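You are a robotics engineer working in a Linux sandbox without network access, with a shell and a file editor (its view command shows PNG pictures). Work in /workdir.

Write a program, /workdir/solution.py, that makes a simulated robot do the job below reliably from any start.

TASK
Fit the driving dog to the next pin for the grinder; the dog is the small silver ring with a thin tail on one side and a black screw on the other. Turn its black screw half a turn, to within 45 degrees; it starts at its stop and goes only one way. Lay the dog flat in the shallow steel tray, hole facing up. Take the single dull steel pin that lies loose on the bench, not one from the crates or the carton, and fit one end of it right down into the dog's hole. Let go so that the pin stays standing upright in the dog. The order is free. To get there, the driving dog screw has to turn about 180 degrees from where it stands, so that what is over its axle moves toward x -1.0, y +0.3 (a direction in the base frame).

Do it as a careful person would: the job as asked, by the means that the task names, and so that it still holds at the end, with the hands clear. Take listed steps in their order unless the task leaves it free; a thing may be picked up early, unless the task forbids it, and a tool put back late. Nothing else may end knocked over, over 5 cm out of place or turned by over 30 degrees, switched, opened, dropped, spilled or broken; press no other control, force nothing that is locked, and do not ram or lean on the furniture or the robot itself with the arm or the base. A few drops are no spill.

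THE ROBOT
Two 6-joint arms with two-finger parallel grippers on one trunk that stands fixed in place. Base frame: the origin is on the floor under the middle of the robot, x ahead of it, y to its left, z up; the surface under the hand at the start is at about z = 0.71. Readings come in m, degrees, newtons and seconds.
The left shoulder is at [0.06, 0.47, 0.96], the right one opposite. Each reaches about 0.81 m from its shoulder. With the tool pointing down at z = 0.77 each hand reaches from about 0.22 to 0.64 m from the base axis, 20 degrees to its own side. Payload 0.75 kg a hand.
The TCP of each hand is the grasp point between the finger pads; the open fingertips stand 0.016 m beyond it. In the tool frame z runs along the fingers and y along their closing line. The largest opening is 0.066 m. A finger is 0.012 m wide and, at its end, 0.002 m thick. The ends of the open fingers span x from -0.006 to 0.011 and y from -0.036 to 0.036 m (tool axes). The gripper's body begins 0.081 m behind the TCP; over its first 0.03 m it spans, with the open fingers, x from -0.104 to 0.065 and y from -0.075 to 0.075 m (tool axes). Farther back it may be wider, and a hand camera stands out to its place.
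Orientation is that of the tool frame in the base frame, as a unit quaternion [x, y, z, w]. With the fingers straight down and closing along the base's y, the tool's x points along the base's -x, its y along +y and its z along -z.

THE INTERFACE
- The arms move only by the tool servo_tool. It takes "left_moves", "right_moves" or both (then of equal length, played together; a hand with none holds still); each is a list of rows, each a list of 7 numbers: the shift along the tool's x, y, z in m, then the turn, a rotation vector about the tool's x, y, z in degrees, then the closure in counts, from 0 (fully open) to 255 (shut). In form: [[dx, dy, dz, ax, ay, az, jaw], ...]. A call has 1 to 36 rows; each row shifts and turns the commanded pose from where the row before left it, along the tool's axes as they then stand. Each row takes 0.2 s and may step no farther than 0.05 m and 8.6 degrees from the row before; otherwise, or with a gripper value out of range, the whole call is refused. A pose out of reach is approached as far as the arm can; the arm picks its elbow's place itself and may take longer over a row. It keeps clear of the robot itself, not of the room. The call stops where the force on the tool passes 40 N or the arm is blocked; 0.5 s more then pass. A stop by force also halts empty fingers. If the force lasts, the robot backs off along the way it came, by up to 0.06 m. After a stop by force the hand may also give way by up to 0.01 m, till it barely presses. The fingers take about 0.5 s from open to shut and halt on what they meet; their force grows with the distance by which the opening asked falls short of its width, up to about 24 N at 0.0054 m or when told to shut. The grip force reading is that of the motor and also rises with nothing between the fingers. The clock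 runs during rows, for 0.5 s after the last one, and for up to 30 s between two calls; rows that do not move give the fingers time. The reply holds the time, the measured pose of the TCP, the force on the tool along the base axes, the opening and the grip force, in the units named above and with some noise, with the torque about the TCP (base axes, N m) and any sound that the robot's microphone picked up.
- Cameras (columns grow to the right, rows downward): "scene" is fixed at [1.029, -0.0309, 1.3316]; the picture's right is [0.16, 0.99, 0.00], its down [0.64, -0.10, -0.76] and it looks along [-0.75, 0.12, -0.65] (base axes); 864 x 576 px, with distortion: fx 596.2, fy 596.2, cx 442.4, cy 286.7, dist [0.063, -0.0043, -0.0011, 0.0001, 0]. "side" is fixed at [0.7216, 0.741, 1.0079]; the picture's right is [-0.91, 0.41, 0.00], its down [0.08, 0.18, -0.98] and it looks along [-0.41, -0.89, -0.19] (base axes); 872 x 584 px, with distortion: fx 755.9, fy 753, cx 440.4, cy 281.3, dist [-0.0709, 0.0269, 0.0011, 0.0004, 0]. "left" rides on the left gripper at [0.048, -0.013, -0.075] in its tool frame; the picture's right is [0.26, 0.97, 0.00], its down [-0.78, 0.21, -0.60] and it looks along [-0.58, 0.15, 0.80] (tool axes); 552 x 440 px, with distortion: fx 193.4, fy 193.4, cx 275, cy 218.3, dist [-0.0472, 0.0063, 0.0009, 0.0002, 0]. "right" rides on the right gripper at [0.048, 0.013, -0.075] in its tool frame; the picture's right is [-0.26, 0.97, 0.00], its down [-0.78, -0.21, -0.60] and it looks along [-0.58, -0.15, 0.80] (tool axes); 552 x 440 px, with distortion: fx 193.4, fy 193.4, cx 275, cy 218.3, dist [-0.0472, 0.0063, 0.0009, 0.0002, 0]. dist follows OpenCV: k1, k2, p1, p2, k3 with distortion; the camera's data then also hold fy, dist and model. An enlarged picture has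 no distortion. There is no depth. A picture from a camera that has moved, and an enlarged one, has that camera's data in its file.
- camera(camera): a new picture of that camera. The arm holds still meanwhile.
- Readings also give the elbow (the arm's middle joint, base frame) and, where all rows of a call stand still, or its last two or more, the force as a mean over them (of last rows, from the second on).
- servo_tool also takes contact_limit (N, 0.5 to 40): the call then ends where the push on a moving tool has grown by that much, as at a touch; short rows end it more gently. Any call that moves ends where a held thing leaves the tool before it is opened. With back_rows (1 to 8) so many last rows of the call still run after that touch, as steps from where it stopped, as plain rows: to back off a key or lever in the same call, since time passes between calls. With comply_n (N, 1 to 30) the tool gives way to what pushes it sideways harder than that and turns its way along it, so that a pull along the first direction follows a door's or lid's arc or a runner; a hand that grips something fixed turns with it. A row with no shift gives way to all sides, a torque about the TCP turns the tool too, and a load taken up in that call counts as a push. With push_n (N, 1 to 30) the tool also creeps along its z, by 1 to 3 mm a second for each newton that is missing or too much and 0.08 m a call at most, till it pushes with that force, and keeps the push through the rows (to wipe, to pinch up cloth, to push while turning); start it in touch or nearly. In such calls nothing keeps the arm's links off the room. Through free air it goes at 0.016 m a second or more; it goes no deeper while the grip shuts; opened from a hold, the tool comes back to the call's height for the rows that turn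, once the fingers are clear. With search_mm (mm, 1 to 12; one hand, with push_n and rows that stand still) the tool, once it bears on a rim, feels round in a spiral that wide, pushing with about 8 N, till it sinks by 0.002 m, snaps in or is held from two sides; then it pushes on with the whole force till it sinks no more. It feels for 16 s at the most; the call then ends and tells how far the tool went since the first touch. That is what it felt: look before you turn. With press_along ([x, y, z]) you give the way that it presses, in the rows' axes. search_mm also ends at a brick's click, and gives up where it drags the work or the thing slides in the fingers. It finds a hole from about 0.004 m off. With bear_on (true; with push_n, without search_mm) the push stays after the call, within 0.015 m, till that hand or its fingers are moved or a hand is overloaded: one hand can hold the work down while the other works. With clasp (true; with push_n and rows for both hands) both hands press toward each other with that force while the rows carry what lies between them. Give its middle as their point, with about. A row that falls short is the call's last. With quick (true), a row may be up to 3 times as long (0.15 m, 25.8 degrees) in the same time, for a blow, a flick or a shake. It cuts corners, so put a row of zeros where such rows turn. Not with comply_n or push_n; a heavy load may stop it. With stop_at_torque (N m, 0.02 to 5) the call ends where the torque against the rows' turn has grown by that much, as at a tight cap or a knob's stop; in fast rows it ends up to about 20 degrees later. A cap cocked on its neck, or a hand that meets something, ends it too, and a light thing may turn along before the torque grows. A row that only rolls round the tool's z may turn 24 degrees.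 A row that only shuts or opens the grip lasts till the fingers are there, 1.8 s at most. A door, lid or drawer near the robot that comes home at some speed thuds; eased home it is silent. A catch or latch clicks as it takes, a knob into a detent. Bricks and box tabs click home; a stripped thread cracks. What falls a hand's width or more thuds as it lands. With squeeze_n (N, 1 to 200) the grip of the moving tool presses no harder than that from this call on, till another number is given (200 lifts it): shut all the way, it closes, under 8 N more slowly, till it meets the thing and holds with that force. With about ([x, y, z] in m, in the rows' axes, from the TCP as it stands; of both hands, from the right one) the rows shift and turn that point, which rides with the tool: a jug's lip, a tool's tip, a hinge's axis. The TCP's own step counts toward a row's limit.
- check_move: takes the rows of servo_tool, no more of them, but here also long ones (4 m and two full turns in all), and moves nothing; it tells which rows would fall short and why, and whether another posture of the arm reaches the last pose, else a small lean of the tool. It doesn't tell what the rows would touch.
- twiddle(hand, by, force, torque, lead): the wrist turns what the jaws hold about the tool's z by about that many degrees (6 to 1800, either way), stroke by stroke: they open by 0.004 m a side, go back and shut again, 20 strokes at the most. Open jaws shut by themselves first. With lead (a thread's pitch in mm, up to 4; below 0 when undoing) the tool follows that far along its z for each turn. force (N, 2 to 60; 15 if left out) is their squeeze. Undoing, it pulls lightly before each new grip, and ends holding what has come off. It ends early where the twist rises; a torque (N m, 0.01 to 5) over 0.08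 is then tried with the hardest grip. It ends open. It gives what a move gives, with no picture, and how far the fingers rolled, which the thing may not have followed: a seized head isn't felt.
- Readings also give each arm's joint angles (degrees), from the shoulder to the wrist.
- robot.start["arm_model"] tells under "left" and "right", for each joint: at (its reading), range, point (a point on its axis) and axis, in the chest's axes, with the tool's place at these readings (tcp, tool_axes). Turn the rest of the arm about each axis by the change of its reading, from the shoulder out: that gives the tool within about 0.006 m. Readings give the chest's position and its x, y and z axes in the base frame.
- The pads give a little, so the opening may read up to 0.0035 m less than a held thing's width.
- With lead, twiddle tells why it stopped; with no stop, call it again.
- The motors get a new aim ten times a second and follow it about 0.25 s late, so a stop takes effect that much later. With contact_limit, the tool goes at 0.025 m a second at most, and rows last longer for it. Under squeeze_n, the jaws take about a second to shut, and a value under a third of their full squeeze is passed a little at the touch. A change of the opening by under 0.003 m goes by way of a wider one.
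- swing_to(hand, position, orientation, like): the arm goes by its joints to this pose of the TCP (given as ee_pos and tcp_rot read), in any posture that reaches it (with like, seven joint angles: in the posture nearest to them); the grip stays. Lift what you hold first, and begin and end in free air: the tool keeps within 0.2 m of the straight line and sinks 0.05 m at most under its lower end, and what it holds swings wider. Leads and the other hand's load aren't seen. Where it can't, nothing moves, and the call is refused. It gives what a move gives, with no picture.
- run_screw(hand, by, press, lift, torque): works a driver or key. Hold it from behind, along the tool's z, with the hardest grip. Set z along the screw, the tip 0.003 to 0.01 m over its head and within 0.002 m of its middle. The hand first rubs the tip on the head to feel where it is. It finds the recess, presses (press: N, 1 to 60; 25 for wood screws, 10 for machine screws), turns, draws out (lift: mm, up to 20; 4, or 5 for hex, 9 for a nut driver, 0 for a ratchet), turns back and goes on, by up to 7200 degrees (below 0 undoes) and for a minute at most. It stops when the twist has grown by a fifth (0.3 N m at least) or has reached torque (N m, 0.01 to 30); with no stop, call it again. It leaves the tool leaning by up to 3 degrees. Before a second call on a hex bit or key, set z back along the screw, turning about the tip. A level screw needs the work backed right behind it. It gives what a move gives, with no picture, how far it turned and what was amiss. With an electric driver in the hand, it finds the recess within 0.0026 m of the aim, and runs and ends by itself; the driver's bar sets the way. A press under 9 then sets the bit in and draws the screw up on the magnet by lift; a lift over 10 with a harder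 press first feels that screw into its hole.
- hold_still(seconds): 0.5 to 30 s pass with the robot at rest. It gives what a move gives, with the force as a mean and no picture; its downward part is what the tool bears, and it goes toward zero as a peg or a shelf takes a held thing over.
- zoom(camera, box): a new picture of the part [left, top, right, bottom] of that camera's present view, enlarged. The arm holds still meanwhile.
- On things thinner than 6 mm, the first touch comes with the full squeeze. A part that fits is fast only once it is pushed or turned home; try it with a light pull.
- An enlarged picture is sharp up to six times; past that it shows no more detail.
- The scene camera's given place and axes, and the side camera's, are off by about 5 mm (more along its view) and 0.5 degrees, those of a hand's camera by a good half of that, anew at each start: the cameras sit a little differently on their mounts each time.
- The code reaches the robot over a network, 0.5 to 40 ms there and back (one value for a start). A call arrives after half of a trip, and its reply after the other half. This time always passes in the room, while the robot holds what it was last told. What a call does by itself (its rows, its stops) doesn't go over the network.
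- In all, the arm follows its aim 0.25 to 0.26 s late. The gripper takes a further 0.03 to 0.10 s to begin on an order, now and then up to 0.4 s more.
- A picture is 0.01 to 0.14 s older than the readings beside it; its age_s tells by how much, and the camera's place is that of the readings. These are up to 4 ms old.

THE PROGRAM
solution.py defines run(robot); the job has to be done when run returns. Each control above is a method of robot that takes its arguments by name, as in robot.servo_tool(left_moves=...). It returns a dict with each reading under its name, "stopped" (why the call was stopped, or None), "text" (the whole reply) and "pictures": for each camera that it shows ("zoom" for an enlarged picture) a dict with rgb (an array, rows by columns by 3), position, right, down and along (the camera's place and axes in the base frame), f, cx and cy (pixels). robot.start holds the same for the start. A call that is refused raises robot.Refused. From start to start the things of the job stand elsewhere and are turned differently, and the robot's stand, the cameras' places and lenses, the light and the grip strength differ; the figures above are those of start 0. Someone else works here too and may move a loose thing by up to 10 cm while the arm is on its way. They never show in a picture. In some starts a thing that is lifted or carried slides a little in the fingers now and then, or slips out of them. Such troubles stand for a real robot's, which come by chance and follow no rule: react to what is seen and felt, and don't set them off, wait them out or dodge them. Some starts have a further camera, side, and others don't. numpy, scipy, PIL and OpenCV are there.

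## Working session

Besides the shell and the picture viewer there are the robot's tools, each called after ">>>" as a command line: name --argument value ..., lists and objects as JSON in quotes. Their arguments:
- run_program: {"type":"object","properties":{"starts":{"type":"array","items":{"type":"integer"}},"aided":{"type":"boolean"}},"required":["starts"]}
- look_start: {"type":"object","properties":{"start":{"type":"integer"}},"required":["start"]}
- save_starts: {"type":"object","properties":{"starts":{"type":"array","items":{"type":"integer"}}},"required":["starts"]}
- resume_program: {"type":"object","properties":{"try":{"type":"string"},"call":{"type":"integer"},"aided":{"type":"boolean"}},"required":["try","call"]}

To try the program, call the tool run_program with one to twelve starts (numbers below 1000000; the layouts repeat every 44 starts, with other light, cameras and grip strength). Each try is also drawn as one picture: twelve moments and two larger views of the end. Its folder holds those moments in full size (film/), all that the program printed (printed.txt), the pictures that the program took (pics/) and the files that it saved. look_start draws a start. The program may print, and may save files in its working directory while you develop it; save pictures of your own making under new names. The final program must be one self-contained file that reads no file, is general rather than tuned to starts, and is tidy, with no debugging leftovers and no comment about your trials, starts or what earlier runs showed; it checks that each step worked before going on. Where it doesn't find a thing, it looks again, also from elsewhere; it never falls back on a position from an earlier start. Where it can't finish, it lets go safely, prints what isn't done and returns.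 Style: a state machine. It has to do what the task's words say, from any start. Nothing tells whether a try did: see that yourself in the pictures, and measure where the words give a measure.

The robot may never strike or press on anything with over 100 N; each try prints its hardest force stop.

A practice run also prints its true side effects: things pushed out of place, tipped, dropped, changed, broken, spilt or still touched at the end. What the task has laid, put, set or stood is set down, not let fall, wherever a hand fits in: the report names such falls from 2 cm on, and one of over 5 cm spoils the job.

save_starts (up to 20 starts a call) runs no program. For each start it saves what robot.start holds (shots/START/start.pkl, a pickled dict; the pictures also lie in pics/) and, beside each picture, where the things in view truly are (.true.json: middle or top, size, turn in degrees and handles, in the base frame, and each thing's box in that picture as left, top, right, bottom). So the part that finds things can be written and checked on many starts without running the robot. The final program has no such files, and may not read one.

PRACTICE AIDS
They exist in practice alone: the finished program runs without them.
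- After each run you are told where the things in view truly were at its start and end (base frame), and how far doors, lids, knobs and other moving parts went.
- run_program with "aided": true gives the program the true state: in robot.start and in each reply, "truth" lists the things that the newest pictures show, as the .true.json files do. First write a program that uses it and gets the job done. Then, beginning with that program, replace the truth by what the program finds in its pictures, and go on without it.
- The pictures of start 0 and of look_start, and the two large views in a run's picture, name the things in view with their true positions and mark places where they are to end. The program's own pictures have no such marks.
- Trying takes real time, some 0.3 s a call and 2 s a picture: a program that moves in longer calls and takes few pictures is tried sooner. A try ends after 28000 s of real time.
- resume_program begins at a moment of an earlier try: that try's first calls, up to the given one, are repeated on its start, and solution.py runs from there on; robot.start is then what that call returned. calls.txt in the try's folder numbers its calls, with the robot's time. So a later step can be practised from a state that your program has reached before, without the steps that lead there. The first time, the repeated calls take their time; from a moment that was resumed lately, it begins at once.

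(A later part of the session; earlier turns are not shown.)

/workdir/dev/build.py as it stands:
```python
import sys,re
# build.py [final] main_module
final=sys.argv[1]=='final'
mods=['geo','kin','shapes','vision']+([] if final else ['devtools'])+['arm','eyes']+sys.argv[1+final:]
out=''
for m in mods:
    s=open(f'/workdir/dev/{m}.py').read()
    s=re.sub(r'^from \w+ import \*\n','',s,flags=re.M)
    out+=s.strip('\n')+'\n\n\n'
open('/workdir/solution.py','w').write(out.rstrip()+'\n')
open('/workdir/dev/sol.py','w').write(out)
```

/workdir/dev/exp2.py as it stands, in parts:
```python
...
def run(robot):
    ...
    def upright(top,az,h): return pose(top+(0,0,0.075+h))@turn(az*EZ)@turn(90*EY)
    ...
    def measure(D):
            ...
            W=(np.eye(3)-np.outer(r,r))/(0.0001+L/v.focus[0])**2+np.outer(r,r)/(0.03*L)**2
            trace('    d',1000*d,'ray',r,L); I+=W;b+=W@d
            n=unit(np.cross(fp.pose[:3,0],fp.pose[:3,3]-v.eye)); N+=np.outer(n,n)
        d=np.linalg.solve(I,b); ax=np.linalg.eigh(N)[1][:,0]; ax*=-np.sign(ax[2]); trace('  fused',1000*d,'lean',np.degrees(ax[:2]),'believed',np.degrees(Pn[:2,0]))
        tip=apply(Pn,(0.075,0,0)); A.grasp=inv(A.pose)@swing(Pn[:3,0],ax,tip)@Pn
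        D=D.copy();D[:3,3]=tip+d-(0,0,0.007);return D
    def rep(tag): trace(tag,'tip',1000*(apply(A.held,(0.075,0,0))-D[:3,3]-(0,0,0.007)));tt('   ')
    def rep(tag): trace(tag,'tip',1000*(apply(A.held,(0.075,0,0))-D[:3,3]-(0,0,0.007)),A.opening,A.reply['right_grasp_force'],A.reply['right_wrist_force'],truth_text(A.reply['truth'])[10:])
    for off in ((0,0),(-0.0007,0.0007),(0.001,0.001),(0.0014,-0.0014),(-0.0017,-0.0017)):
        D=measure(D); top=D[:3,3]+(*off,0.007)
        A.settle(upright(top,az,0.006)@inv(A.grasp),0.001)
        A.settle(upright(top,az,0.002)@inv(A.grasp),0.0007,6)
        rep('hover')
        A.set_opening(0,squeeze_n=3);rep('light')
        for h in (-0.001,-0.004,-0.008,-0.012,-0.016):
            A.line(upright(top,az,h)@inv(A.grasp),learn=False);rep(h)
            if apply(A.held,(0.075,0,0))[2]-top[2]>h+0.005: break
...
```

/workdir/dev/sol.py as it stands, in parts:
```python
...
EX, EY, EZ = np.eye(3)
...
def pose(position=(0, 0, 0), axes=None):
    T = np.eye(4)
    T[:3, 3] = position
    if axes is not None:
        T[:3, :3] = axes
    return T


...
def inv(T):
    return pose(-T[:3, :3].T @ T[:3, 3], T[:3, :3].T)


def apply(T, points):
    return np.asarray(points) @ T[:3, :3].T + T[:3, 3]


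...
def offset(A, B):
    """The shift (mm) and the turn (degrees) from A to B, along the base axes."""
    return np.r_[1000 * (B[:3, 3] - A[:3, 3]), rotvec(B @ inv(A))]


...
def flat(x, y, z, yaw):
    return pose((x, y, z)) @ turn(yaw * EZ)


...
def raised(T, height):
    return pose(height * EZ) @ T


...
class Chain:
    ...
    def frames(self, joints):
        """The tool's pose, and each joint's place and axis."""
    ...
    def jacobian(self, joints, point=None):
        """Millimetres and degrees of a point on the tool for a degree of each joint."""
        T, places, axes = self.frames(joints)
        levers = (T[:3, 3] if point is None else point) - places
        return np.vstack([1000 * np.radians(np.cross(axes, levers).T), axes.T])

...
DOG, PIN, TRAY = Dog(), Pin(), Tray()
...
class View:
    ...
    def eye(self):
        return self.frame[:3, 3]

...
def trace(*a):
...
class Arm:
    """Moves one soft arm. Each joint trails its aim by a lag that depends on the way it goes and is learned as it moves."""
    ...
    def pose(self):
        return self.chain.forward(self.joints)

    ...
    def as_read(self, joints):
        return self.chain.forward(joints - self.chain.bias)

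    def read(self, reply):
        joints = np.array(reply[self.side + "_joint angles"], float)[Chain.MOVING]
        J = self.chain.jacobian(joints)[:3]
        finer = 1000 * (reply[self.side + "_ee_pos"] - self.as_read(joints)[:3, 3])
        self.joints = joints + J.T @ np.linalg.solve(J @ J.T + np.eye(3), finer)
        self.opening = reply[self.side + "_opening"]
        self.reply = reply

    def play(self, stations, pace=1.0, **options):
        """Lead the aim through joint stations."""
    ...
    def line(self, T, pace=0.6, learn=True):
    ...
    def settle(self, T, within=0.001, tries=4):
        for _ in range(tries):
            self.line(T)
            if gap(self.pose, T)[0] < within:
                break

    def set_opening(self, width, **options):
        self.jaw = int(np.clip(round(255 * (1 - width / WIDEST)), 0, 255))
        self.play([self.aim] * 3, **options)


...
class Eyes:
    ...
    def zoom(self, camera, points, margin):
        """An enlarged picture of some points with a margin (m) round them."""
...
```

```bash
cd /workdir; cat runs/018_start7/out.txt runs/018_start7/printed.txt | tail -n +27| grep -v '^  \[' | sed 's/screw:-*0.0//' | cut -c1-500
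```

```text
over t 33.1 open 0.0112 33.2 F [4.8, 7.4, -3.9]  dog:[0.386, -0.013, 0.717],y45.0,t0,0.71 pin:[0.397, -0.002, 0.837],y-5.0,t90,0.761
over t 39.2 open 0.0112 33.0 F [1.4, 1.5, -3.8]  dog:[0.386, -0.013, 0.717],y45.0,t0,0.71 pin:[0.395, -0.002, 0.807],y-27.0,t90,0.732
    d [ 3.04 -0.36 -7.97] ray [ 0.53  0.56 -0.64] 0.1351759818209521
    d [ 2.38  2.41 -6.64] ray [ 0.36 -0.73 -0.58] 0.3027436326945977
  fused [ 3.5   0.11 -8.49] lean [-0.65 -0.27] believed [-0.02 -0.1 ]
hover tip [ 0.44 -0.51  2.  ] 0.0112 33.1 [2.5, 2.2, -3.2] dog:[0.386, -0.014, 0.717],y45.0,t0,0.71 pin:[0.398, -0.002, 0.799],y-103.0,t90,0.724
light tip [0.71 0.21 2.74] 0.0118 5.5 [1.4, 1.6, -2.0] dog:[0.386, -0.014, 0.717],y45.0,t0,0.71 pin:[0.398, -0.002, 0.8],y-135.0,t91,0.725
-0.001 tip [0.39 1.88 2.06] 0.0118 5.2 [2.2, 3.9, -1.7] dog:[0.386, -0.014, 0.717],y45.0,t0,0.71 pin:[0.398, 0.0, 0.799],y-126.0,t91,0.724
-0.004 tip [1.06 2.48 1.42] 0.0118 5.2 [-3.5, -3.1, -0.8] dog:[0.386, -0.014, 0.717],y45.0,t0,0.71 pin:[0.399, 0.0, 0.799],y-155.0,t91,0.724
up tip [ 1.13  3.13 21.66] 0.0112 32.9 [1.1, 3.5, -5.5] dog:[0.386, -0.014, 0.717],y45.0,t0,0.71 pin:[0.398, 0.001, 0.819],y-130.0,t91,0.744
    d [ -0.21  -0.63 -12.7 ] ray [ 0.5   0.54 -0.68] 0.1381087337263987
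    d [ -0.23   2.01 -12.74] ray [ 0.36 -0.73 -0.58] 0.30390617345528714
  fused [  0.63   0.37 -13.99] lean [-0.17 -0.58] believed [-0.08 -0.06]
hover tip [-0.51  0.83  1.41] 0.0112 33.1 [2.8, 2.0, -3.7] dog:[0.386, -0.014, 0.717],y45.0,t0,0.71 pin:[0.397, -0.002, 0.8],y-97.0,t91,0.725
light tip [-0.28  0.65  1.51] 0.0118 5.1 [2.6, 1.0, -4.3] dog:[0.386, -0.014, 0.717],y45.0,t0,0.71 pin:[0.397, -0.002, 0.8],y-101.0,t91,0.725
-0.001 tip [-0.44  1.73  0.01] 0.0118 5.2 [-2.9, -3.0, -3.1] dog:[0.386, -0.014, 0.717],y45.0,t0,0.71 pin:[0.397, -0.001, 0.799],y-90.0,t91,0.724
-0.004 tip [0.55 2.71 0.2 ] 0.0118 5.4 [-2.7, -3.0, -1.4] dog:[0.386, -0.014, 0.717],y45.0,t0,0.71 pin:[0.398, -0.001, 0.799],y-36.0,t90,0.724
-0.008 tip [ 1.    3.71 -1.08] 0.012 3.1 [0.3, -0.3, 0.1] dog:[0.386, -0.014, 0.717],y45.0,t0,0.71 pin:[0.398, 0.0, 0.799],y46.0,t89,0.724
up tip [ 1.18  2.79 18.11] 0.0112 32.6 [-0.5, -0.5, -3.5] dog:[0.386, -0.014, 0.717],y45.0,t0,0.71 pin:[0.399, 0.0, 0.818],y38.0,t89,0.743
    d [  0.14  -1.2  -14.86] ray [ 0.5   0.53 -0.68] 0.1373390030716564
    d [  0.34   1.78 -15.56] ray [ 0.36 -0.73 -0.58] 0.3039376217492164
  fused [  1.23   0.18 -16.72] lean [-0.9  -1.48] believed [0.12 0.01]
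hover tip [1.13 1.29 2.36] 0.0112 33.4 [4.0, 4.8, -4.8] dog:[0.386, -0.014, 0.717],y45.0,t0,0.71 pin:[0.399, -0.001, 0.801],y-81.0,t90,0.726
light tip [1.12 1.07 2.25] 0.0118 5.2 [3.1, 4.0, -4.6] dog:[0.386, -0.014, 0.717],y45.0,t0,0.71 pin:[0.399, -0.002, 0.801],y-81.0,t90,0.726
-0.001 tip [0.87 1.92 0.04] 0.0118 5.3 [2.7, 4.6, -3.4] dog:[0.386, -0.014, 0.717],y45.0,t0,0.71 pin:[0.399, -0.001, 0.799],y-97.0,t91,0.724
-0.004 tip [1.71 3.   0.19] 0.0118 5.1 [-2.9, -2.5, -2.1] dog:[0.386, -0.014, 0.717],y45.0,t0,0.71 pin:[0.399, 0.0, 0.799],y17.0,t90,0.724
-0.008 tip [ 2.42  4.22 -1.53] 0.012 3.0 [2.4, 3.7, 0.4] dog:[0.386, -0.014, 0.717],y45.0,t0,0.71 pin:[0.4, 0.001, 0.799],y44.0,t89,0.724
up tip [ 2.41  3.99 17.53] 0.0112 33.2 [3.0, 3.3, -6.9]  dog:[0.386, -0.014, 0.717],y45.0,t0,0.71 pin:[0.4, 0.001, 0.818],y34.0,t89,0.743
    d [ -0.44   0.61 -13.97] ray [ 0.51  0.56 -0.65] 0.1338977290130819
    d [ -0.09   3.74 -14.11] ray [ 0.36 -0.73 -0.58] 0.30407507898259184
  fused [  0.78   1.95 -15.52] lean [-1.12 -1.87] believed [ 0.1  -0.09]
hover tip [ 1.32 -2.55  0.71] 0.0112 32.8 [-0.3, -1.0, -1.4] dog:[0.386, -0.014, 0.717],y45.0,t0,0.71 pin:[0.399, -0.006, 0.799],y-66.0,t90,0.724
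light tip [ 1.39 -2.76  0.57] 0.0118 4.9 [-2.1, -2.7, -5.2] dog:[0.386, -0.014, 0.717],y45.0,t0,0.71 pin:[0.4, -0.006, 0.799],y-58.0,t90,0.724
-0.001 tip [ 2.02 -0.83  0.42] 0.0118 5.2 [-4.8, -5.8, -0.3] dog:[0.386, -0.014, 0.717],y45.0,t0,0.71 pin:[0.4, -0.004, 0.799],y-85.0,t91,0.724
-0.004 tip [2.67 0.39 0.59] 0.0118 4.9 [-1.7, 0.4, -2.3] dog:[0.386, -0.014, 0.717],y45.0,t0,0.71 pin:[0.401, -0.003, 0.799],y18.0,t90,0.724
-0.008 tip [ 3.91  1.12 -0.56] 0.012 2.6 [-3.4, -4.9, 0.5]  dog:[0.386, -0.014, 0.717],y45.0,t0,0.71 pin:[0.401, -0.003, 0.799],y36.0,t89,0.724
up tip [ 3.85  0.71 18.77] 0.0112 33.1 [-2.0, -2.7, -4.8] dog:[0.386, -0.014, 0.717],y45.0,t0,0.71 pin:[0.401, -0.003, 0.818],y38.0,t89,0.743
    d [ -0.37   2.72 -13.81] ray [ 0.51  0.58 -0.63] 0.1314425947411273
    d [ -0.39   5.64 -13.86] ray [ 0.36 -0.73 -0.58] 0.3038585634547975
  fused [  0.54   3.9  -15.16] lean [-1.74 -2.05] believed [-0.21 -0.21]
hover tip [-2.01 -1.7   1.31] 0.0112 33.3 [-0.3, -0.9, -5.5] dog:[0.386, -0.014, 0.717],y45.0,t0,0.71 pin:[0.396, -0.005, 0.8],y-64.0,t90,0.725
light tip [-1.96 -1.86  1.28] 0.0118 5.1 [-0.9, -0.2, -4.8] dog:[0.386, -0.014, 0.717],y45.0,t0,0.71 pin:[0.396, -0.005, 0.8],y-62.0,t90,0.725
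-0.001 tip [ 1.43 -1.87  0.68] 0.0118 5.2 [-0.3, -2.2, -1.6] dog:[0.386, -0.014, 0.717],y45.0,t0,0.71 pin:[0.399, -0.005, 0.799],y-63.0,t90,0.724
-0.004 tip [ 0.84 -0.42  0.28] 0.0118 4.6 [-2.8, -3.2, -0.4] dog:[0.386, -0.014, 0.717],y45.0,t0,0.71 pin:[0.398, -0.004, 0.799],y84.0,t90,0.724
-0.008 tip [ 2.28  1.1  -2.25] 0.012 3.4 [-0.2, -0.9, -1.7] dog:[0.386, -0.014, 0.717],y45.0,t0,0.71 pin:[0.4, -0.002, 0.799],y59.0,t88,0.724
up tip [ 2.58  1.45 18.22] 0.0112 33.2 [-1.3, 0.8, -3.2] dog:[0.386, -0.014, 0.717],y45.0,t0,0.71 pin:[0.4, -0.002, 0.819],y58.0,t88,0.744
```

```bash
cd /workdir/dev; python3 - <<'EOF'
s=open('exp2.py').read()
s=s[:s.index("    for off in")]+'''    TAU=np.array([13,36,8,20,7,60.]); BAND=np.array([.28,.9,.53,.35,.42,.25]); LOG=[]
    def tau():
        J=A.chain.jacobian(A.joints); J[:3]=np.degrees(J[:3])/1000
        return J.T@np.r_[A.reply['right_wrist_force'],A.reply['right_torque']]
    SAG=np.array([0,-0.6,-0.15,0,-0.25,0])
    def push(u,rows=1):
        q=A.joints.copy(); t=A.reply['time']; A.play([A.joints+SAG+u*BAND]*rows); LOG.append((q,A.aim.copy(),A.joints.copy(),A.reply['time']-t,tau()))
    def align(top):
        for k in range(30):
            tip=apply(A.held,(0.075,0,0)); J=A.chain.jacobian(A.joints,tip)[:3]
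            e=1000*(top-tip); Pj=np.eye(3)[:2]-np.outer(J[:2,1]/J[2,1],EZ); e2=Pj@e
            trace('  al',k,e2,-e[2].round(2))
            if np.linalg.norm(e2)<0.2: return
            M=Pj@J*BAND/TAU; u=np.linalg.pinv(M)@e2; dur=np.clip(abs(u).max()/0.5,0.7,3); u=u/dur; u*=min(1,0.55/abs(u).max())
            push(u,int((dur-0.5)/0.2+0.5))
    for off,sq in (((0,0),200),((0,0),3),((-0.0004,0.0004),3),((0.0005,0.0005),200),((0.0006,-0.0006),3),((-0.0006,-0.0006),3)):
        D=measure(D); top=D[:3,3]+(*off,0.007); trace('D',1000*D[:3,3],off,sq)
        A.settle(upright(top+(0.001,0.001,0),az,0.005)@inv(A.grasp),0.0015)
        A.set_opening(0,squeeze_n=sq)
        align(top)
        rep('hover')
        h=apply(A.held,(0.075,0,0))[2]-top[2]
        push(np.array([0,1+(1000*h+4)/10/0.9,0,0,0,0]),4); rep('plunge')
        if apply(A.held,(0.075,0,0))[2]-top[2]<-0.0008:
          for h in (-0.006,-0.010,-0.014,-0.018):
            A.line(upright(top,az,h)@inv(A.grasp),learn=False);rep(h)
        E.zoom('left',apply(D,DOG.bounds),0.005)
        A.set_opening(0,squeeze_n=200)
        A.line(raised(A.pose,0.02));rep('up')
        A.settle(upright(top,az,0.014)@inv(A.grasp),0.002)
    _pickle.dump(LOG,open('log.pkl','wb'))
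'''
open('exp2.py','w').write(s)
EOF
python3 build.py exp2
```

```text
(no output)
```

>>> run_program --starts '[7]' --aided true

```text
start 7: the program ran to its end; ended at 554 s after 238 calls; force stops 0; side effects: blank is still touched; picture: runs/019_start7/film.png
truly, at the start (base frame, m): driving dog screw middle [0.418, 0.019, 0.717], turned to 0.0 degrees (shut 0.0, open 450.0); driving dog middle [0.386, -0.013, 0.717], turned 45.0 degrees; steel tray top [0.596, 0.0, 0.713], turned -107.0 degrees; unground steel pin middle [0.382, -0.183, 0.716], turned 44.0 degrees; driving dog bore top [0.398, -0.001, 0.71], turned 25.0 degrees; steel tray middle [0.596, 0.0, 0.722], turned -107.0 degrees; tool drawer middle [0.415, -0.1, 0.607], slid to 0.0 (shut 0.0, open 0.3)
truly, at the end (base frame, m): driving dog screw middle [0.418, 0.019, 0.717], turned to 0.0 degrees (shut 0.0, open 450.0); driving dog middle [0.386, -0.013, 0.717], turned 45.0 degrees; steel tray top [0.596, 0.0, 0.713], turned -107.0 degrees; unground steel pin middle [0.398, -0.004, 0.821], turned 15.0 degrees; driving dog bore top [0.398, -0.001, 0.71], turned 25.0 degrees; tool drawer middle [0.415, -0.1, 0.607], slid to 0.0 (shut 0.0, open 0.3); steel tray middle [0.596, 0.0, 0.722], turned -107.0 degrees; supplies drawer middle [0.415, 0.4, 0.607], slid to 0.0 (shut 0.0, open 0.3); rubber stamp middle [0.75, -0.02, 0.749], turned 90.0 degrees; index card middle [0.74, -0.16, 0.711], turned -90.0 degrees
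truly, parts that move: driving dog screw turns from 0 (shut) to 450 (open) degrees: 0 at the start, 0 to 0 on the way, 0 at the end; tool drawer slides from 0 (shut) to 300 (open) mm: 0 at the start, 0 to 0 on the way, 0 at the end; supplies drawer slides from 0 (shut) to 300 (open) mm: 0 at the start, 0 to 0 on the way, 0 at the end
```

```bash
cd /workdir; cat runs/019_start7/out.txt runs/019_start7/printed.txt | tail -n +27| grep -v '^  \[\|^    d ' | sed 's/screw:-*0.0//' | cut -c1-500 | awk '/^  al/{printf "%s;",substr($0,5);next}{print}'
```

```text
over t 36.5 open 0.0112 32.7 F [-0.1, 1.9, -1.5]  dog:[0.386, -0.013, 0.717],y45.0,t0,0.71 pin:[0.396, 0.0, 0.836],y41.0,t86,0.761
over t 39.8 open 0.0112 33.2 F [1.7, -1.0, -4.2]  dog:[0.386, -0.013, 0.717],y45.0,t0,0.71 pin:[0.397, 0.0, 0.812],y38.0,t86,0.736
  fused [  5.35   2.29 -13.  ] lean [-3.08 -3.07] believed [-0.08 -0.04]
D [403.69  -0.22 715.5 ] (0, 0) 200
 0 [-0.39 -0.33] 5.63; 1 [-0.4  -0.35] 5.85; 2 [-0.48 -0.52] 6.06; 3 [-0.29 -0.83] 6.06; 4 [-0.39 -0.73] 6.06; 5 [-0.35 -0.57] 6.17; 6 [-0.35 -0.57] 6.17; 7 [-0.43 -0.45] 6.27; 8 [-0.38 -0.57] 6.46; 9 [-0.51 -0.68] 6.98; 10 [-0.47 -0.73] 6.96; 11 [-0.55 -0.89] 7.27; 12 [-0.59 -1.08] 7.48; 13 [-0.51 -0.87] 7.57; 14 [-0.7  -0.98] 7.76; 15 [-0.92 -1.08] 8.06; 16 [-1.12 -1.36] 8.28; 17 [-1.28 -1.5 ] 8.37; 18 [-1.44 -1.58] 8.67; 19 [-1.52 -1.42] 8.87; 20 [-1.6  -1.62] 9.07; 21 [-1.53 -1.62] 9.17; 22 [-1.5  -1.59] 9.37; 23 [-1.49 -1.88] 9.49; 24 [-1.58 -1.86] 9.59; 25 [-1.49 -1.91] 9.67; 26 [-1.48 -1.89] 9.77; 27 [-1.46 -1.87] 9.87; 28 [-1.51 -1.88] 10.29; 29 [-1.45 -1.91] 10.37;hover tip [ 3.85  5.25 10.48] 0.0112 32.9 [0.0, -0.8, -3.1] dog:[0.386, -0.013, 0.717],y45.0,t0,0.71 pin:[0.402, 0.003, 0.809],y-90.0,t91,0.734
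plunge tip [2.1  2.63 0.63] 0.0112 33.2 [-6.9, -8.4, 9.6] dog:[0.386, -0.013, 0.717],y45.0,t0,0.71 pin:[0.401, 0.001, 0.799],y-14.0,t90,0.724
up tip [ 2.21  2.28 20.11] 0.0112 32.9 [1.0, -0.1, -1.5] dog:[0.386, -0.013, 0.717],y45.0,t0,0.71 pin:[0.401, 0.001, 0.818],y13.0,t90,0.743
  fused [  0.32   1.41 -12.81] lean [-0.26 -0.15] believed [-0.01 -0.1 ]
D [403.56   0.05 715.95] (0, 0) 3
 0 [-0.28  0.13] 3.81; 1 [-0.02 -0.58] 4.42; 2 [-0.35 -0.12] 3.85; 3 [ 0.18 -0.59] 4.05; 4 [-1.69  0.47] 4.37; 5 [-1.2  -0.02] 4.75; 6 [-0.64 -0.44] 5.07; 7 [-0.57 -0.81] 4.88; 8 [-0.53 -0.96] 5.18; 9 [-0.52 -1.13] 5.39; 10 [-0.5  -1.02] 5.39; 11 [-0.5  -0.92] 5.39; 12 [-0.49 -0.73] 5.69; 13 [-0.48 -0.61] 5.78; 14 [-0.55 -0.53] 5.88; 15 [-0.52 -0.69] 6.0; 16 [-0.49 -0.75] 6.21; 17 [-0.52 -0.87] 6.4; 18 [-0.47 -0.97] 6.5; 19 [-0.46 -0.95] 6.6; 20 [-0.46 -1.04] 6.7; 21 [-0.74 -1.19] 7.31; 22 [-0.82 -1.19] 7.09; 23 [-0.88 -1.34] 7.4; 24 [-1.01 -1.45] 7.7; 25 [-1.23 -1.46] 7.7; 26 [-1.4  -1.53] 7.91; 27 [-1.34 -1.64] 8.1; 28 [-1.   -1.98] 8.5; 29 [-0.91 -2.05] 8.48;hover tip [2.77 4.85 8.69] 0.0118 5.0 [-0.7, -1.1, -3.0] dog:[0.386, -0.013, 0.717],y45.0,t0,0.71 pin:[0.401, 0.003, 0.807],y180.0,t90,0.732
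plunge tip [ 1.07  2.45 -0.08] 0.0118 5.0 [-5.8, -10.2, 8.9] dog:[0.386, -0.013, 0.717],y45.0,t0,0.71 pin:[0.4, 0.002, 0.799],y72.0,t89,0.724
up tip [ 1.2   2.2  19.51] 0.0112 32.2 [6.8, 6.1, -4.6] dog:[0.386, -0.013, 0.717],y45.0,t0,0.71 pin:[0.4, 0.003, 0.819],y74.0,t89,0.744
  fused [  0.47   0.72 -13.33] lean [-0.07 -0.79] believed [-0.09 -0.19]
D [403.92   0.93 715.65] (-0.0004, 0.0004) 3
 0 [0.4 0.1] 4.36; 1 [ 0.1  -0.22] 4.51; 2 [-0.52  0.13] 5.02; 3 [-0.32 -0.59] 5.3; 4 [-0.44 -0.89] 5.73; 5 [-0.7  -0.82] 6.14; 6 [-0.88 -0.94] 6.34; 7 [-0.93 -1.08] 6.57; 8 [-1.01 -1.35] 6.78; 9 [-1.13 -1.44] 6.86; 10 [-1.3  -1.59] 7.17; 11 [-1.27 -1.54] 7.47; 12 [-1.2  -1.55] 7.66; 13 [-1.17 -1.62] 7.86; 14 [-1.15 -1.67] 7.98; 15 [-1.41 -1.52] 7.96; 16 [-1.38 -1.59] 8.17; 17 [-1.38 -1.78] 8.27; 18 [-1.36 -1.85] 8.48; 19 [-1.61 -1.88] 8.57; 20 [-1.58 -2.05] 8.78; 21 [-1.53 -2.11] 9.0; 22 [-1.12 -2.33] 9.27; 23 [-1.26 -2.64] 9.25; 24 [-1.51 -3.16] 9.57; 25 [-1.68 -3.41] 9.98; 26 [-1.84 -3.46] 10.29; 27 [-1.8  -3.31] 10.27; 28 [-2.01 -3.45] 10.27; 29 [-2.18 -3.6 ] 10.58;hover tip [ 4.23  7.43 11.09] 0.0118 4.9 [-0.8, -1.9, -1.7] dog:[0.386, -0.013, 0.717],y45.0,t0,0.71 pin:[0.402, 0.006, 0.81],y-131.0,t90,0.735
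plunge tip [2.08 3.75 0.07] 0.0118 4.8 [-4.0, -7.5, 8.3] dog:[0.386, -0.013, 0.717],y45.0,t0,0.71 pin:[0.401, 0.004, 0.799],y66.0,t89,0.724
up tip [ 1.83  4.03 19.66] 0.0112 33.1 [0.5, 0.8, -2.0] dog:[0.386, -0.013, 0.717],y45.0,t0,0.71 pin:[0.4, 0.004, 0.818],y75.0,t89,0.743
  fused [  1.46  -0.6  -13.22] lean [-0.14 -0.39] believed [-0.11 -0.32]
D [404.06   1.04 715.46] (0.0005, 0.0005) 200
 0 [-0.12  0.28] 6.31; 1 [ 0.51 -0.46] 5.73; 2 [ 0.17 -0.47] 6.13; 3 [-0.18 -0.69] 6.57; 4 [-0.27 -0.91] 7.17; 5 [-0.46 -0.99] 7.38; 6 [-0.64 -1.05] 7.59; 7 [-0.93 -0.94] 7.7; 8 [-0.97 -1.06] 7.88; 9 [-0.96 -1.14] 7.99; 10 [-0.9  -1.19] 8.08; 11 [-0.53 -1.29] 8.49; 12 [-0.51 -1.38] 8.59; 13 [-0.46 -1.3 ] 8.67; 14 [-0.47 -1.22] 8.57; 15 [-0.45 -1.  ] 8.66; 16 [-0.46 -0.97] 8.66; 17 [-0.41 -0.82] 8.77; 18 [-0.4 -0.8] 8.87; 19 [-0.49 -0.68] 8.97; 20 [-0.32 -0.63] 8.66; 21 [-0.22 -0.53] 8.56; 22 [-0.26 -0.48] 8.57; 23 [-0.22 -0.53] 8.88; 24 [-0.31 -0.72] 8.99; 25 [-0.29 -0.6 ] 9.09; 26 [-0.27 -0.36] 9.09; 27 [-0.32 -0.4 ] 9.18; 28 [-0.09 -0.46] 9.38; 29 [-0.16 -0.6 ] 9.59;hover tip [3.18 3.99 9.69] 0.0112 33.4 [-0.2, -0.1, -3.4] dog:[0.386, -0.013, 0.717],y45.0,t0,0.71 pin:[0.401, 0.002, 0.808],y-91.0,t91,0.733
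plunge tip [1.56 0.81 0.23] 0.0112 32.7 [-6.0, -6.9, 8.8] dog:[0.386, -0.013, 0.717],y45.0,t0,0.71 pin:[0.4, 0.0, 0.799],y12.0,t90,0.724
up tip [-0.14 -1.3  18.35] 0.0112 33.1 [-0.4, -0.6, -1.0] dog:[0.386, -0.013, 0.717],y45.0,t0,0.71 pin:[0.399, -0.002, 0.817],y38.0,t89,0.742
  fused [ -0.47   0.03 -12.25] lean [-0.49 -0.2 ] believed [-0.09 -0.22]
D [404.57   0.67 715.78] (0.0006, -0.0006) 3
 0 [-0.57  1.05] 7.76; 1 [-0.13  0.91] 6.68; 2 [-0.33  0.23] 7.72; 3 [-0.31 -0.01] 8.42; 4 [ 0.02 -0.46] 8.73; 5 [-0.65  0.94] 8.07; 6 [-0.14  0.23] 7.62; 7 [0.14 0.04] 8.32;hover tip [2.39 1.97 8.32] 0.0118 5.0 [-0.1, -3.0, -4.2] dog:[0.386, -0.013, 0.717],y45.0,t0,0.71 pin:[0.401, 0.0, 0.807],y-145.0,t91,0.732
plunge tip [-0.03 -0.65 -0.24] 0.0118 5.2 [-0.9, -2.8, 5.7] dog:[0.386, -0.013, 0.717],y45.0,t0,0.71 pin:[0.399, -0.001, 0.799],y94.0,t90,0.724
up tip [-0.17 -0.87 19.95] 0.0112 33.0 [3.5, 3.6, -3.1] dog:[0.386, -0.013, 0.717],y45.0,t0,0.71 pin:[0.398, -0.002, 0.819],y89.0,t89,0.744
  fused [ -1.56  -0.24 -15.62] lean [0.65 0.14] believed [0.26 0.35]
D [403.85   0.93 715.86] (-0.0006, -0.0006) 3
 0 [0.72 0.01] 4.75; 1 [-0.18 -1.08] 5.48; 2 [ 0.03 -0.33] 3.22; 3 [-0.12 -0.36] 3.31; 4 [0.35 0.47] 1.65; 5 [-0.34 -0.15] 2.26; 6 [-0.1  -0.57] 2.46; 7 [-0.11 -0.46] 2.57; 8 [-0.28 -0.32] 2.77; 9 [-0.21 -0.19] 2.88; 10 [-0.19 -0.17] 2.98; 11 [-0.24 -0.08] 2.98; 12 [ 0.26 -0.43] 3.07; 13 [ 0.3  -0.58] 3.27; 14 [ 0.31 -0.53] 3.76; 15 [ 0.3  -0.34] 3.87; 16 [ 0.24 -0.08] 3.85; 17 [0.36 0.18] 3.39; 18 [0.21 0.07] 3.49; 19 [0.21 0.04] 3.49; 20 [-0.07 -0.22] 3.8; 21 [ 0.07 -0.06] 3.46;hover tip [0.15 0.58 3.46] 0.0118 5.2 [4.2, 5.5, -4.8] dog:[0.386, -0.013, 0.717],y45.0,t0,0.71 pin:[0.399, 0.001, 0.803],y64.0,t89,0.727
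plunge tip [-1.11 -1.64 -1.89] 0.0118 4.8 [-4.8, -4.9, 3.2] dog:[0.386, -0.013, 0.717],y45.0,t0,0.71 pin:[0.398, 0.0, 0.797],y62.0,t88,0.722
-0.006 tip [ 0.02  0.43 -3.66] 0.0118 5.0 [-0.6, 0.5, -4.8] dog:[0.386, -0.013, 0.717],y45.0,t0,0.71 pin:[0.398, -0.002, 0.795],y-106.0,t91,0.72
-0.01 tip [ 1.16  2.16 -3.98] 0.0118 5.0 [-3.8, -5.5, -0.4] dog:[0.386, -0.013, 0.717],y45.0,t0,0.71 pin:[0.398, -0.001, 0.795],y-63.0,t90,0.72
-0.014 tip [ 1.78  3.28 -6.46] 0.012 2.9 [-0.8, -1.0, 0.8] dog:[0.386, -0.013, 0.717],y45.0,t0,0.71 pin:[0.399, 0.0, 0.795],y40.0,t89,0.72
-0.018 tip [  1.13   2.45 -11.25] 0.012 3.0 [2.0, 0.9, -2.8] dog:[0.386, -0.013, 0.717],y45.0,t0,0.71 pin:[0.398, -0.001, 0.795],y-111.0,t91,0.72
up tip [1.01 0.68 5.5 ] 0.0112 33.3 [0.3, -0.6, -7.5] dog:[0.386, -0.013, 0.717],y45.0,t0,0.71 pin:[0.398, -0.003, 0.812],y-105.0,t91,0.737
```

```bash
cd /workdir/dev; cat > t8.py <<'EOF'
from dbg import *
for r in ('017','019'):
    L=pickle.load(open(f'/workdir/runs/{r}_start7/log.pkl','rb'))
    q=np.array([l[0] for l in L]);a=np.array([l[1] for l in L]);p=np.array([l[2] for l in L]);t=np.array([l[3] for l in L])
    ok=(a-q)[:,1]<0.5
    print(r,q[0])
    for j in range(6):
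        x=(a-q)[ok,j];y=(p-q)[ok,j];tt=t[ok]
        X=np.c_[x*tt,tt];c=np.linalg.lstsq(X,y,rcond=None)[0]
        print(j,'tau %.1f zero %.2f res %.3f x %.2f..%.2f'%(1/c[0],-c[1]/c[0],(y-X@c).std(),x.min(),x.max()),end=' ')
        if r=='019':
            T=np.array([l[4] for l in L])[:,j];e=(a-p)[:,j];c=np.polyfit(e,T,1);print('k %.2f zero %.2f res %.2f'%(c[0],-c[1]/c[0],(T-np.polyval(c,e)).std()/c[0]),end='')
        print()
import matplotlib; matplotlib.use('Agg'); import matplotlib.pyplot as plt
f,ax=plt.subplots(2,3,figsize=(13,6))
for r in ('017','019'):
    L=pickle.load(open(f'/workdir/runs/{r}_start7/log.pkl','rb'))
    q=np.array([l[0] for l in L]);a=np.array([l[1] for l in L]);p=np.array([l[2] for l in L]);t=np.array([l[3] for l in L])
    for j in range(6): ax.flat[j].plot((a-q)[:,j],(p-q)[:,j]/t,'.');ax.flat[j].grid(True);ax.flat[j].set_ylim(-.25,.25)
plt.tight_layout();plt.savefig('/workdir/pics/a.png',dpi=90)
EOF
python3 t8.py
```

```text
017 [ 54.08  40.   109.33  -3.4  -31.2   -1.8 ]
0 tau 4.1 zero 0.18 res 0.042 x -0.14..0.36 
1 tau 60.1 zero -0.39 res 0.017 x -0.71..0.17 
2 tau 13.5 zero 0.04 res 0.030 x -0.48..0.47 
3 tau 5.0 zero 0.43 res 0.186 x -0.01..0.27 
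4 tau 19.9 zero 0.11 res 0.073 x -0.64..0.12 
5 tau -8.6 zero 0.29 res 0.099 x -0.01..0.09 
019 [ 53.97  40.78 109.77  -3.29 -35.11  -2.  ]
0 tau 6.9 zero -0.03 res 0.031 x -0.15..0.15 k -2.64 zero -0.04 res -0.14
1 tau 469.1 zero 1.67 res 0.020 x -0.60..-0.60 k -3.36 zero -0.09 res -0.16
2 tau 9.9 zero 0.19 res 0.048 x -0.44..0.14 k -1.96 zero 0.69 res -0.35
3 tau -0.5 zero 0.00 res 0.108 x -0.03..0.03 k -0.09 zero 0.02 res -0.72
4 tau -1.4 zero -0.17 res 0.120 x -0.31..-0.18 k -0.29 zero 1.20 res -0.80
5 tau -0.2 zero -0.00 res 0.061 x -0.00..0.00 k -0.16 zero 0.07 res -0.26Traceback (most recent call last):
  File "/workdir/dev/t8.py", line 14, in <module>
    import matplotlib; matplotlib.use('Agg'); import matplotlib.pyplot as plt
    ^^^^^^^^^^^^^^^^^
ModuleNotFoundError: No module named 'matplotlib'
```

```bash
cd /workdir/dev; cat > exp3.py <<'EOF'
def run(robot):
    A=Arm(robot,'right')
    q0=np.array([40,42,75,0,-30,0.])
    A.play([q0-5]);A.play([q0]);A.read(robot.hold_still(seconds=30))
    rad=np.array([np.cos(.7),np.sin(.7),0])
    for s in (0.004,0.009,0.02,0.045,0.09,0.2,0.5):
        out=[]
        for k in range(6):
            A.read(robot.servo_tool(right_moves=[[0,0,s/1000*(-1)**k,0,0,0,0]]+[[0]*7]*4)); out.append(rad@A.reply['right_wrist_force'])
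        p=A.pose[:3,3]
        A.read(robot.servo_tool(right_moves=[[0,0,s/1000,0,0,0,0]]*32+[[0]*7]*4))
        trace(s,np.array(out),'ramp',round(rad@A.reply['right_wrist_force'],1),1000*(A.pose[:3,3]-p))
        A.read(robot.hold_still(seconds=30))
    out=[]
    for k in range(6):
        Tq=A.pose; A.read(robot.swing_to(hand='right',position=Tq[:3,3].tolist(),orientation=Rotation.from_matrix(Tq[:3,:3]).as_quat().tolist()))
        A.read(robot.hold_still(seconds=0.8));out.append(rad@A.reply['right_wrist_force'])
    trace('swing',np.array(out))
    for kw in (dict(comply_n=30),dict(quick=True),dict(stop_at_torque=5)):
        out=[]
        for k in range(6):
            A.read(robot.servo_tool(right_moves=[[0,0,0.0002*(-1)**k,0,0,0,0]]+[[0]*7]*4,**kw)); out.append(rad@A.reply['right_wrist_force'])
        trace(kw,np.array(out))
    for k in range(8):
        p=A.pose[:3,3];t=A.reply['time']
        A.read(robot.servo_tool(right_moves=[[0]*7],push_n=1,press_along=[float(x) for x in -A.pose[2,:3]])); trace('push',1000*(A.pose[:3,3]-p),A.reply['right_wrist_force'],round(A.reply['time']-t,1))
EOF
python3 build.py exp3
```

```text
(no output)
```

>>> run_program --starts '[7]' --aided true

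```text
start 7: the program ran to its end; ended at 413 s after 97 calls; force stops 0; side effects: none; picture: runs/020_start7/film.png
truly, at the start (base frame, m): driving dog screw middle [0.418, 0.019, 0.717], turned to 0.0 degrees (shut 0.0, open 450.0); driving dog middle [0.386, -0.013, 0.717], turned 45.0 degrees; steel tray top [0.596, 0.0, 0.713], turned -107.0 degrees; unground steel pin middle [0.382, -0.183, 0.716], turned 44.0 degrees; driving dog bore top [0.398, -0.001, 0.71], turned 25.0 degrees; steel tray middle [0.596, 0.0, 0.722], turned -107.0 degrees; tool drawer middle [0.415, -0.1, 0.607], slid to 0.0 (shut 0.0, open 0.3)
truly, at the end (base frame, m): driving dog screw middle [0.418, 0.019, 0.717], turned to 0.0 degrees (shut 0.0, open 450.0); driving dog middle [0.386, -0.013, 0.717], turned 45.0 degrees; steel tray top [0.596, 0.0, 0.713], turned -107.0 degrees; unground steel pin middle [0.382, -0.183, 0.716], turned 44.0 degrees; driving dog bore top [0.398, -0.001, 0.71], turned 25.0 degrees; steel tray middle [0.596, 0.0, 0.722], turned -107.0 degrees; rubber stamp middle [0.75, -0.02, 0.749], turned 90.0 degrees; index card middle [0.74, -0.16, 0.711], turned -90.0 degrees; comparator arm middle [0.92, 0.18, 0.867], turned to 100.0 degrees (shut 0.0, open 100.0); paint brush middle [0.86, -0.13, 0.718], turned -92.0 degrees; degreaser spray bottle trigger middle [1.0, -0.171, 0.89], turned to -0.0 degrees (shut 0.0, open 20.0); oil tin middle [0.98, -0.07, 0.745], turned 90.0 degrees; tool drawer middle [0.415, -0.1, 0.607], slid to 0.0 (shut 0.0, open 0.3); ink pad middle [0.82, -0.32, 0.718], turned 180.0 degrees; red reject bin middle [0.63, -0.39, 0.772], turned -90.0 degrees; degreaser spray bottle middle [0.99, -0.2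, 0.822], turned -110.0 degrees
truly, parts that move: driving dog screw turns from 0 (shut) to 450 (open) degrees: 0 at the start, 0 to 0 on the way, 0 at the end; tool drawer slides from 0 (shut) to 300 (open) mm: 0 at the start, 0 to 0 on the way, 0 at the end; comparator arm turns from 0 (shut) to 100 (open) degrees: 100 at the start, 100 to 100 on the way, 100 at the end; degreaser spray bottle trigger turns from 0 (shut) to 20 (open) degrees: -0 at the start, -0 to -0 on the way, -0 at the end
```

```bash
cd /workdir; cat runs/020_start7/out.txt runs/020_start7/printed.txt | cut -c1-200
```

```text
0.004 [-2.37 -2.11 -2.48 -2.97 -2.27 -2.1 ] ramp -2.5 [-0.26  0.03 -0.7 ]
0.009 [-0.76 -1.34 -0.73 -0.73 -0.41 -0.33] ramp -0.6 [ 0.01  0.01 -0.21]
0.02 [ 0.33 -0.16 -1.77 -0.45 -0.14 -0.27] ramp 0.2 [0. 0. 0.]
0.045 [-0.54 -0.05 -0.23 -0.41  0.57 -0.12] ramp -0.2 [0. 0. 0.]
0.09 [ 0.54 -0.02 -7.67 -5.68 -5.81 -4.51] ramp -12.8 [1.4 1.1 4.6]
0.2 [-2.58 -2.   -7.27 -7.13 -7.05 -5.85] ramp -20.1 [3.89 3.59 3.7 ]
0.5 [-8.5  -7.86 -6.55 -5.87 -5.63 -0.5 ] ramp -23.0 [10.91  9.01  3.3 ]
swing [ 0.32  0.58 -0.62 -0.17 -0.06  0.51]
{'comply_n': 30} [-1.31 -2.06 -1.2  -2.13 -2.87 -3.25]
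{'quick': True} [-9.07  2.86 -8.39 -8.8  -4.46 -4.82]
{'stop_at_torque': 5} [-4.39  3.04  2.14  2.04  0.15  0.86]
push [-0.09  0.01 -0.2 ] [5.4, 3.5, 3.9] 0.7
push [ 0.01 -0.09 -0.2 ] [5.0, 3.4, 2.2] 0.7
push [-0.1  0.1 -0.1] [-5.0, -2.2, 3.6] 0.7
push [ 0.09 -0.01  0.2 ] [-3.9, -2.3, 4.9] 0.7
push [0.01 0.01 0.09] [-4.9, -3.1, 4.3] 0.8
push [ 0.04  0.35 -0.69] [-4.8, -3.5, 4.8] 0.7
push [ 0.01  0.01 -0.5 ] [-5.1, -4.6, 4.3] 0.7
push [ 0.1 -0.1 -1.2] [-4.7, -2.9, 5.5] 0.7
```

```bash
cd /workdir/dev; cat > exp3.py <<'EOF'
def run(robot):
    A=Arm(robot,'right')
    q0=np.array([40,42,75,0,-30,0.])
    A.play([q0-5]);A.play([q0]);A.read(robot.hold_still(seconds=10))
    rad=np.array([np.cos(.7),np.sin(.7),0]);tan=np.cross(EZ,rad)
    def F(): return rad@A.reply['right_wrist_force']
    for name,row in (('up',[*(0.004*A.pose[2,:3]),0,0,0]),('tan',[*(0.002*tan@A.pose[:3,:3]),0,0,0]),('small',[*(0.0002*A.pose[2,:3]),0,0,0])):
        out=[]
        for k in range(12):
            A.read(robot.servo_tool(right_moves=[[float(x) for x in row]+[0],[-float(x) for x in row]+[0]]+[[0]*7]*4)); out.append(F())
        trace(name,np.array(out).round(1))
    def sw(Tq): A.read(robot.swing_to(hand='right',position=Tq[:3,3].tolist(),orientation=Rotation.from_matrix(Tq[:3,:3]).as_quat().tolist()))
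    P=A.pose
    for s in (0,0.3,-0.3,0.6,-0.6,1,-1,1.5,-1.5,0.6,0.6,0,-0.6,2,-2):
        t=A.reply['time'];sw(pose(s*rad/1000)@P);t=A.reply['time']-t
        A.read(robot.hold_still(seconds=0.8));trace('swing',s,round(F(),1),round(t,1),offset(P,A.pose))
    for k in range(5):
        sw(A.as_read(q0-4));sw(A.as_read(q0));A.read(robot.hold_still(seconds=0.5));trace('same',A.joints-q0,offset(A.as_read(q0),A.pose))
    for k in range(1,12):
        sw(A.as_read(q0+.1*k));A.read(robot.hold_still(seconds=0.5));trace('ramp',A.joints-q0-.1*k,offset(A.as_read(q0+.1*k),A.pose))
EOF
python3 build.py exp3
```

```text
(no output)
```

>>> run_program --starts '[7]' --aided true

```text
start 7: the program ran to its end; ended at 141 s after 106 calls; force stops 0; side effects: none; picture: runs/021_start7/film.png
truly, at the start (base frame, m): driving dog screw middle [0.418, 0.019, 0.717], turned to 0.0 degrees (shut 0.0, open 450.0); driving dog middle [0.386, -0.013, 0.717], turned 45.0 degrees; steel tray top [0.596, 0.0, 0.713], turned -107.0 degrees; unground steel pin middle [0.382, -0.183, 0.716], turned 44.0 degrees; driving dog bore top [0.398, -0.001, 0.71], turned 25.0 degrees; steel tray middle [0.596, 0.0, 0.722], turned -107.0 degrees; tool drawer middle [0.415, -0.1, 0.607], slid to 0.0 (shut 0.0, open 0.3)
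truly, at the end (base frame, m): driving dog screw middle [0.418, 0.019, 0.717], turned to 0.0 degrees (shut 0.0, open 450.0); driving dog middle [0.386, -0.013, 0.717], turned 45.0 degrees; steel tray top [0.596, 0.0, 0.713], turned -107.0 degrees; unground steel pin middle [0.382, -0.183, 0.716], turned 44.0 degrees; driving dog bore top [0.398, -0.001, 0.71], turned 25.0 degrees; steel tray middle [0.596, 0.0, 0.722], turned -107.0 degrees; rubber stamp middle [0.75, -0.02, 0.749], turned 90.0 degrees; index card middle [0.74, -0.16, 0.711], turned -90.0 degrees; comparator arm middle [0.92, 0.18, 0.867], turned to 100.0 degrees (shut 0.0, open 100.0); paint brush middle [0.86, -0.13, 0.718], turned -92.0 degrees; tool drawer middle [0.415, -0.1, 0.607], slid to 0.0 (shut 0.0, open 0.3); degreaser spray bottle trigger middle [1.0, -0.171, 0.89], turned to -0.0 degrees (shut 0.0, open 20.0); red reject bin middle [0.63, -0.39, 0.772], turned -90.0 degrees
truly, parts that move: driving dog screw turns from 0 (shut) to 450 (open) degrees: 0 at the start, 0 to 0 on the way, 0 at the end; tool drawer slides from 0 (shut) to 300 (open) mm: 0 at the start, 0 to 0 on the way, 0 at the end; comparator arm turns from 0 (shut) to 100 (open) degrees: 100 at the start, 100 to 100 on the way, 100 at the end; degreaser spray bottle trigger turns from 0 (shut) to 20 (open) degrees: -0 at the start, -0 to -0 on the way, -0 at the end
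```

```bash
cd /workdir; cat runs/021_start7/out.txt runs/021_start7/printed.txt | cut -c1-200
```

```text
up [ -3.   -3.   -2.8  -2.6  -2.   -1.6  -2.9 -11.4  -5.8   3.1  -5.5   0.5]
tan [ 3.7 -5.7 -5.3 -5.7 -6.3 -6.1 -5.4  0.2 -1.6 -0.1  0.1 -1.1]
small [-1.4  0.8  0.9 -7.1 -6.6  7.6 -2.1  0.1 -6.5 -6.8 -5.5 -1.7]
swing 0 2.7 0.7 [ 0.22  0.22 -7.1  -0.47  0.56  0.  ]
swing 0.3 -2.8 0.7 [ 0.11  0.11 -8.2  -0.55  0.65  0.  ]
swing -0.3 -3.0 0.8 [ 0.38  0.09 -8.7  -0.6   0.74 -0.02]
swing 0.6 -3.4 0.7 [-0.1   0.21 -9.4  -0.66  0.8   0.02]
swing -0.6 5.7 0.7 [ -0.1    0.21 -10.5   -0.68   0.83   0.01]
swing 1 -11.3 0.7 [ -0.1    0.21 -10.8   -0.74   0.9    0.02]
swing -1 6.9 0.7 [ -0.49  -0.48 -13.    -0.87   1.05  -0.01]
swing 1.5 -17.5 0.8 [  0.09   0.2  -12.2   -0.81   0.99   0.  ]
swing -1.5 7.8 0.7 [ -0.51  -0.1  -14.4   -0.94   1.13   0.02]
swing 0.6 -16.3 0.8 [ -0.4    0.01 -14.3   -0.92   1.11   0.02]
swing 0.6 -13.8 0.7 [ -0.3    0.21 -14.    -0.89   1.08   0.03]
swing 0 -2.1 0.7 [ -0.31   0.3  -14.29  -0.91   1.09   0.03]
swing -0.6 -2.8 0.8 [ -0.29   0.31 -14.6   -0.92   1.1    0.03]
swing 2 -17.9 0.7 [  0.6    0.51 -12.6   -0.83   1.01  -0.  ]
swing -2 9.5 0.8 [ -0.62  -0.51 -17.4   -1.09   1.32  -0.  ]
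same [-0.09  0.51 -0.05 -0.1   0.1  -0.  ] [ 1.1  -0.36 -6.34 -0.43  0.38 -0.05]
same [-0.08  0.43 -0.01  0.1   0.11 -0.3 ] [ 1.08 -0.58 -5.54 -0.5   0.26 -0.14]
same [-0.01  0.49 -0.    0.6  -0.   -0.7 ] [ 1.09 -0.57 -6.04 -0.44  0.27 -0.32]
same [-0.07  0.51 -0.01  0.3  -0.1  -0.4 ] [ 1.28 -0.78 -5.94 -0.37  0.22 -0.23]
same [-0.1   0.42  0.12  0.1   0.01 -0.2 ] [ 0.99 -0.97 -6.24 -0.44  0.35 -0.15]
ramp [-0.03  0.4   0.12  0.6  -0.1  -0.4 ] [ 0.96 -1.02 -5.64 -0.17  0.41 -0.32]
ramp [-0.1   0.46  0.02 -0.3   0.32  0.1 ] [ 0.73 -0.27 -7.03 -0.64  0.51  0.05]
ramp [-0.19  0.58 -0.02 -0.2   0.19 -0.  ] [ 1.72 -1.2  -7.73 -0.62  0.46 -0.1 ]
ramp [-0.07  0.56  0.    0.3   0.12 -0.3 ] [ 1.2  -0.74 -7.42 -0.47  0.5  -0.21]
ramp [-0.    0.59  0.08 -0.4   0.    0.3 ] [-0.26  0.66 -8.02 -0.48  0.48  0.19]
ramp [-0.09  0.51  0.16 -0.4   0.    0.3 ] [ 0.25 -0.36 -7.62 -0.48  0.48  0.11]
ramp [-0.16  0.5   0.09 -0.31 -0.1   0.2 ] [ 1.05 -1.08 -6.62 -0.37  0.33 -0.02]
ramp [-0.1   0.5   0.02  0.1  -0.1   0.1 ] [ 1.09 -0.88 -6.02 -0.13  0.44 -0.15]
ramp [-0.05  0.46  0.04  0.51  0.19 -0.3 ] [ 1.04 -0.96 -6.72 -0.35  0.62 -0.29]
ramp [-0.01  0.52  0.05 -0.3   0.11  0.2 ] [-0.12  0.34 -7.22 -0.49  0.47  0.13]
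ramp [-0.11  0.48  0.16 -0.4  -0.01  0.2 ] [ 0.32 -0.65 -7.23 -0.53  0.38  0.08]
```

```bash
cd /workdir/dev; cat > exp3.py <<'EOF'
def run(robot):
    rng=np.random.default_rng(1);LOG=[]
    arms=[Arm(robot,s) for s in ('left','right')]
    def sw(A,q):
        Tq=A.as_read(q);A.read(robot.swing_to(hand=A.side,position=Tq[:3,3].tolist(),orientation=Rotation.from_matrix(Tq[:3,:3]).as_quat().tolist()));A.aim=q
    for A in arms: sw(A,A.joints.copy()); A.play([np.array([10,5,85,0,85,0.])])
    for A in arms:
        n=0
        while n<14:
            q=rng.uniform([5,0,45,-100,25,-100],[30,55,125,100,100,100]);T=A.as_read(q)
            if T[2,3]<0.95 or T[2,3]>1.1 or T[0,3]>0.62 or A.chain.frames(q)[1][4,2]<1.03: continue
            n+=1
            for s in (1,-1):
                A.play([q-3.5*s]);A.play([q-s*x for x in (3.5,2.8,2.2,1.7,1.3,.9,.6,.3,0,0)]);LOG.append((A.side,q,s,A.joints-q))
        A.play([np.array([10,5,85,0,85,0.])])
    _pickle.dump(LOG,open('log.pkl','wb'))
EOF
python3 build.py exp3
```

```text
(no output)
```

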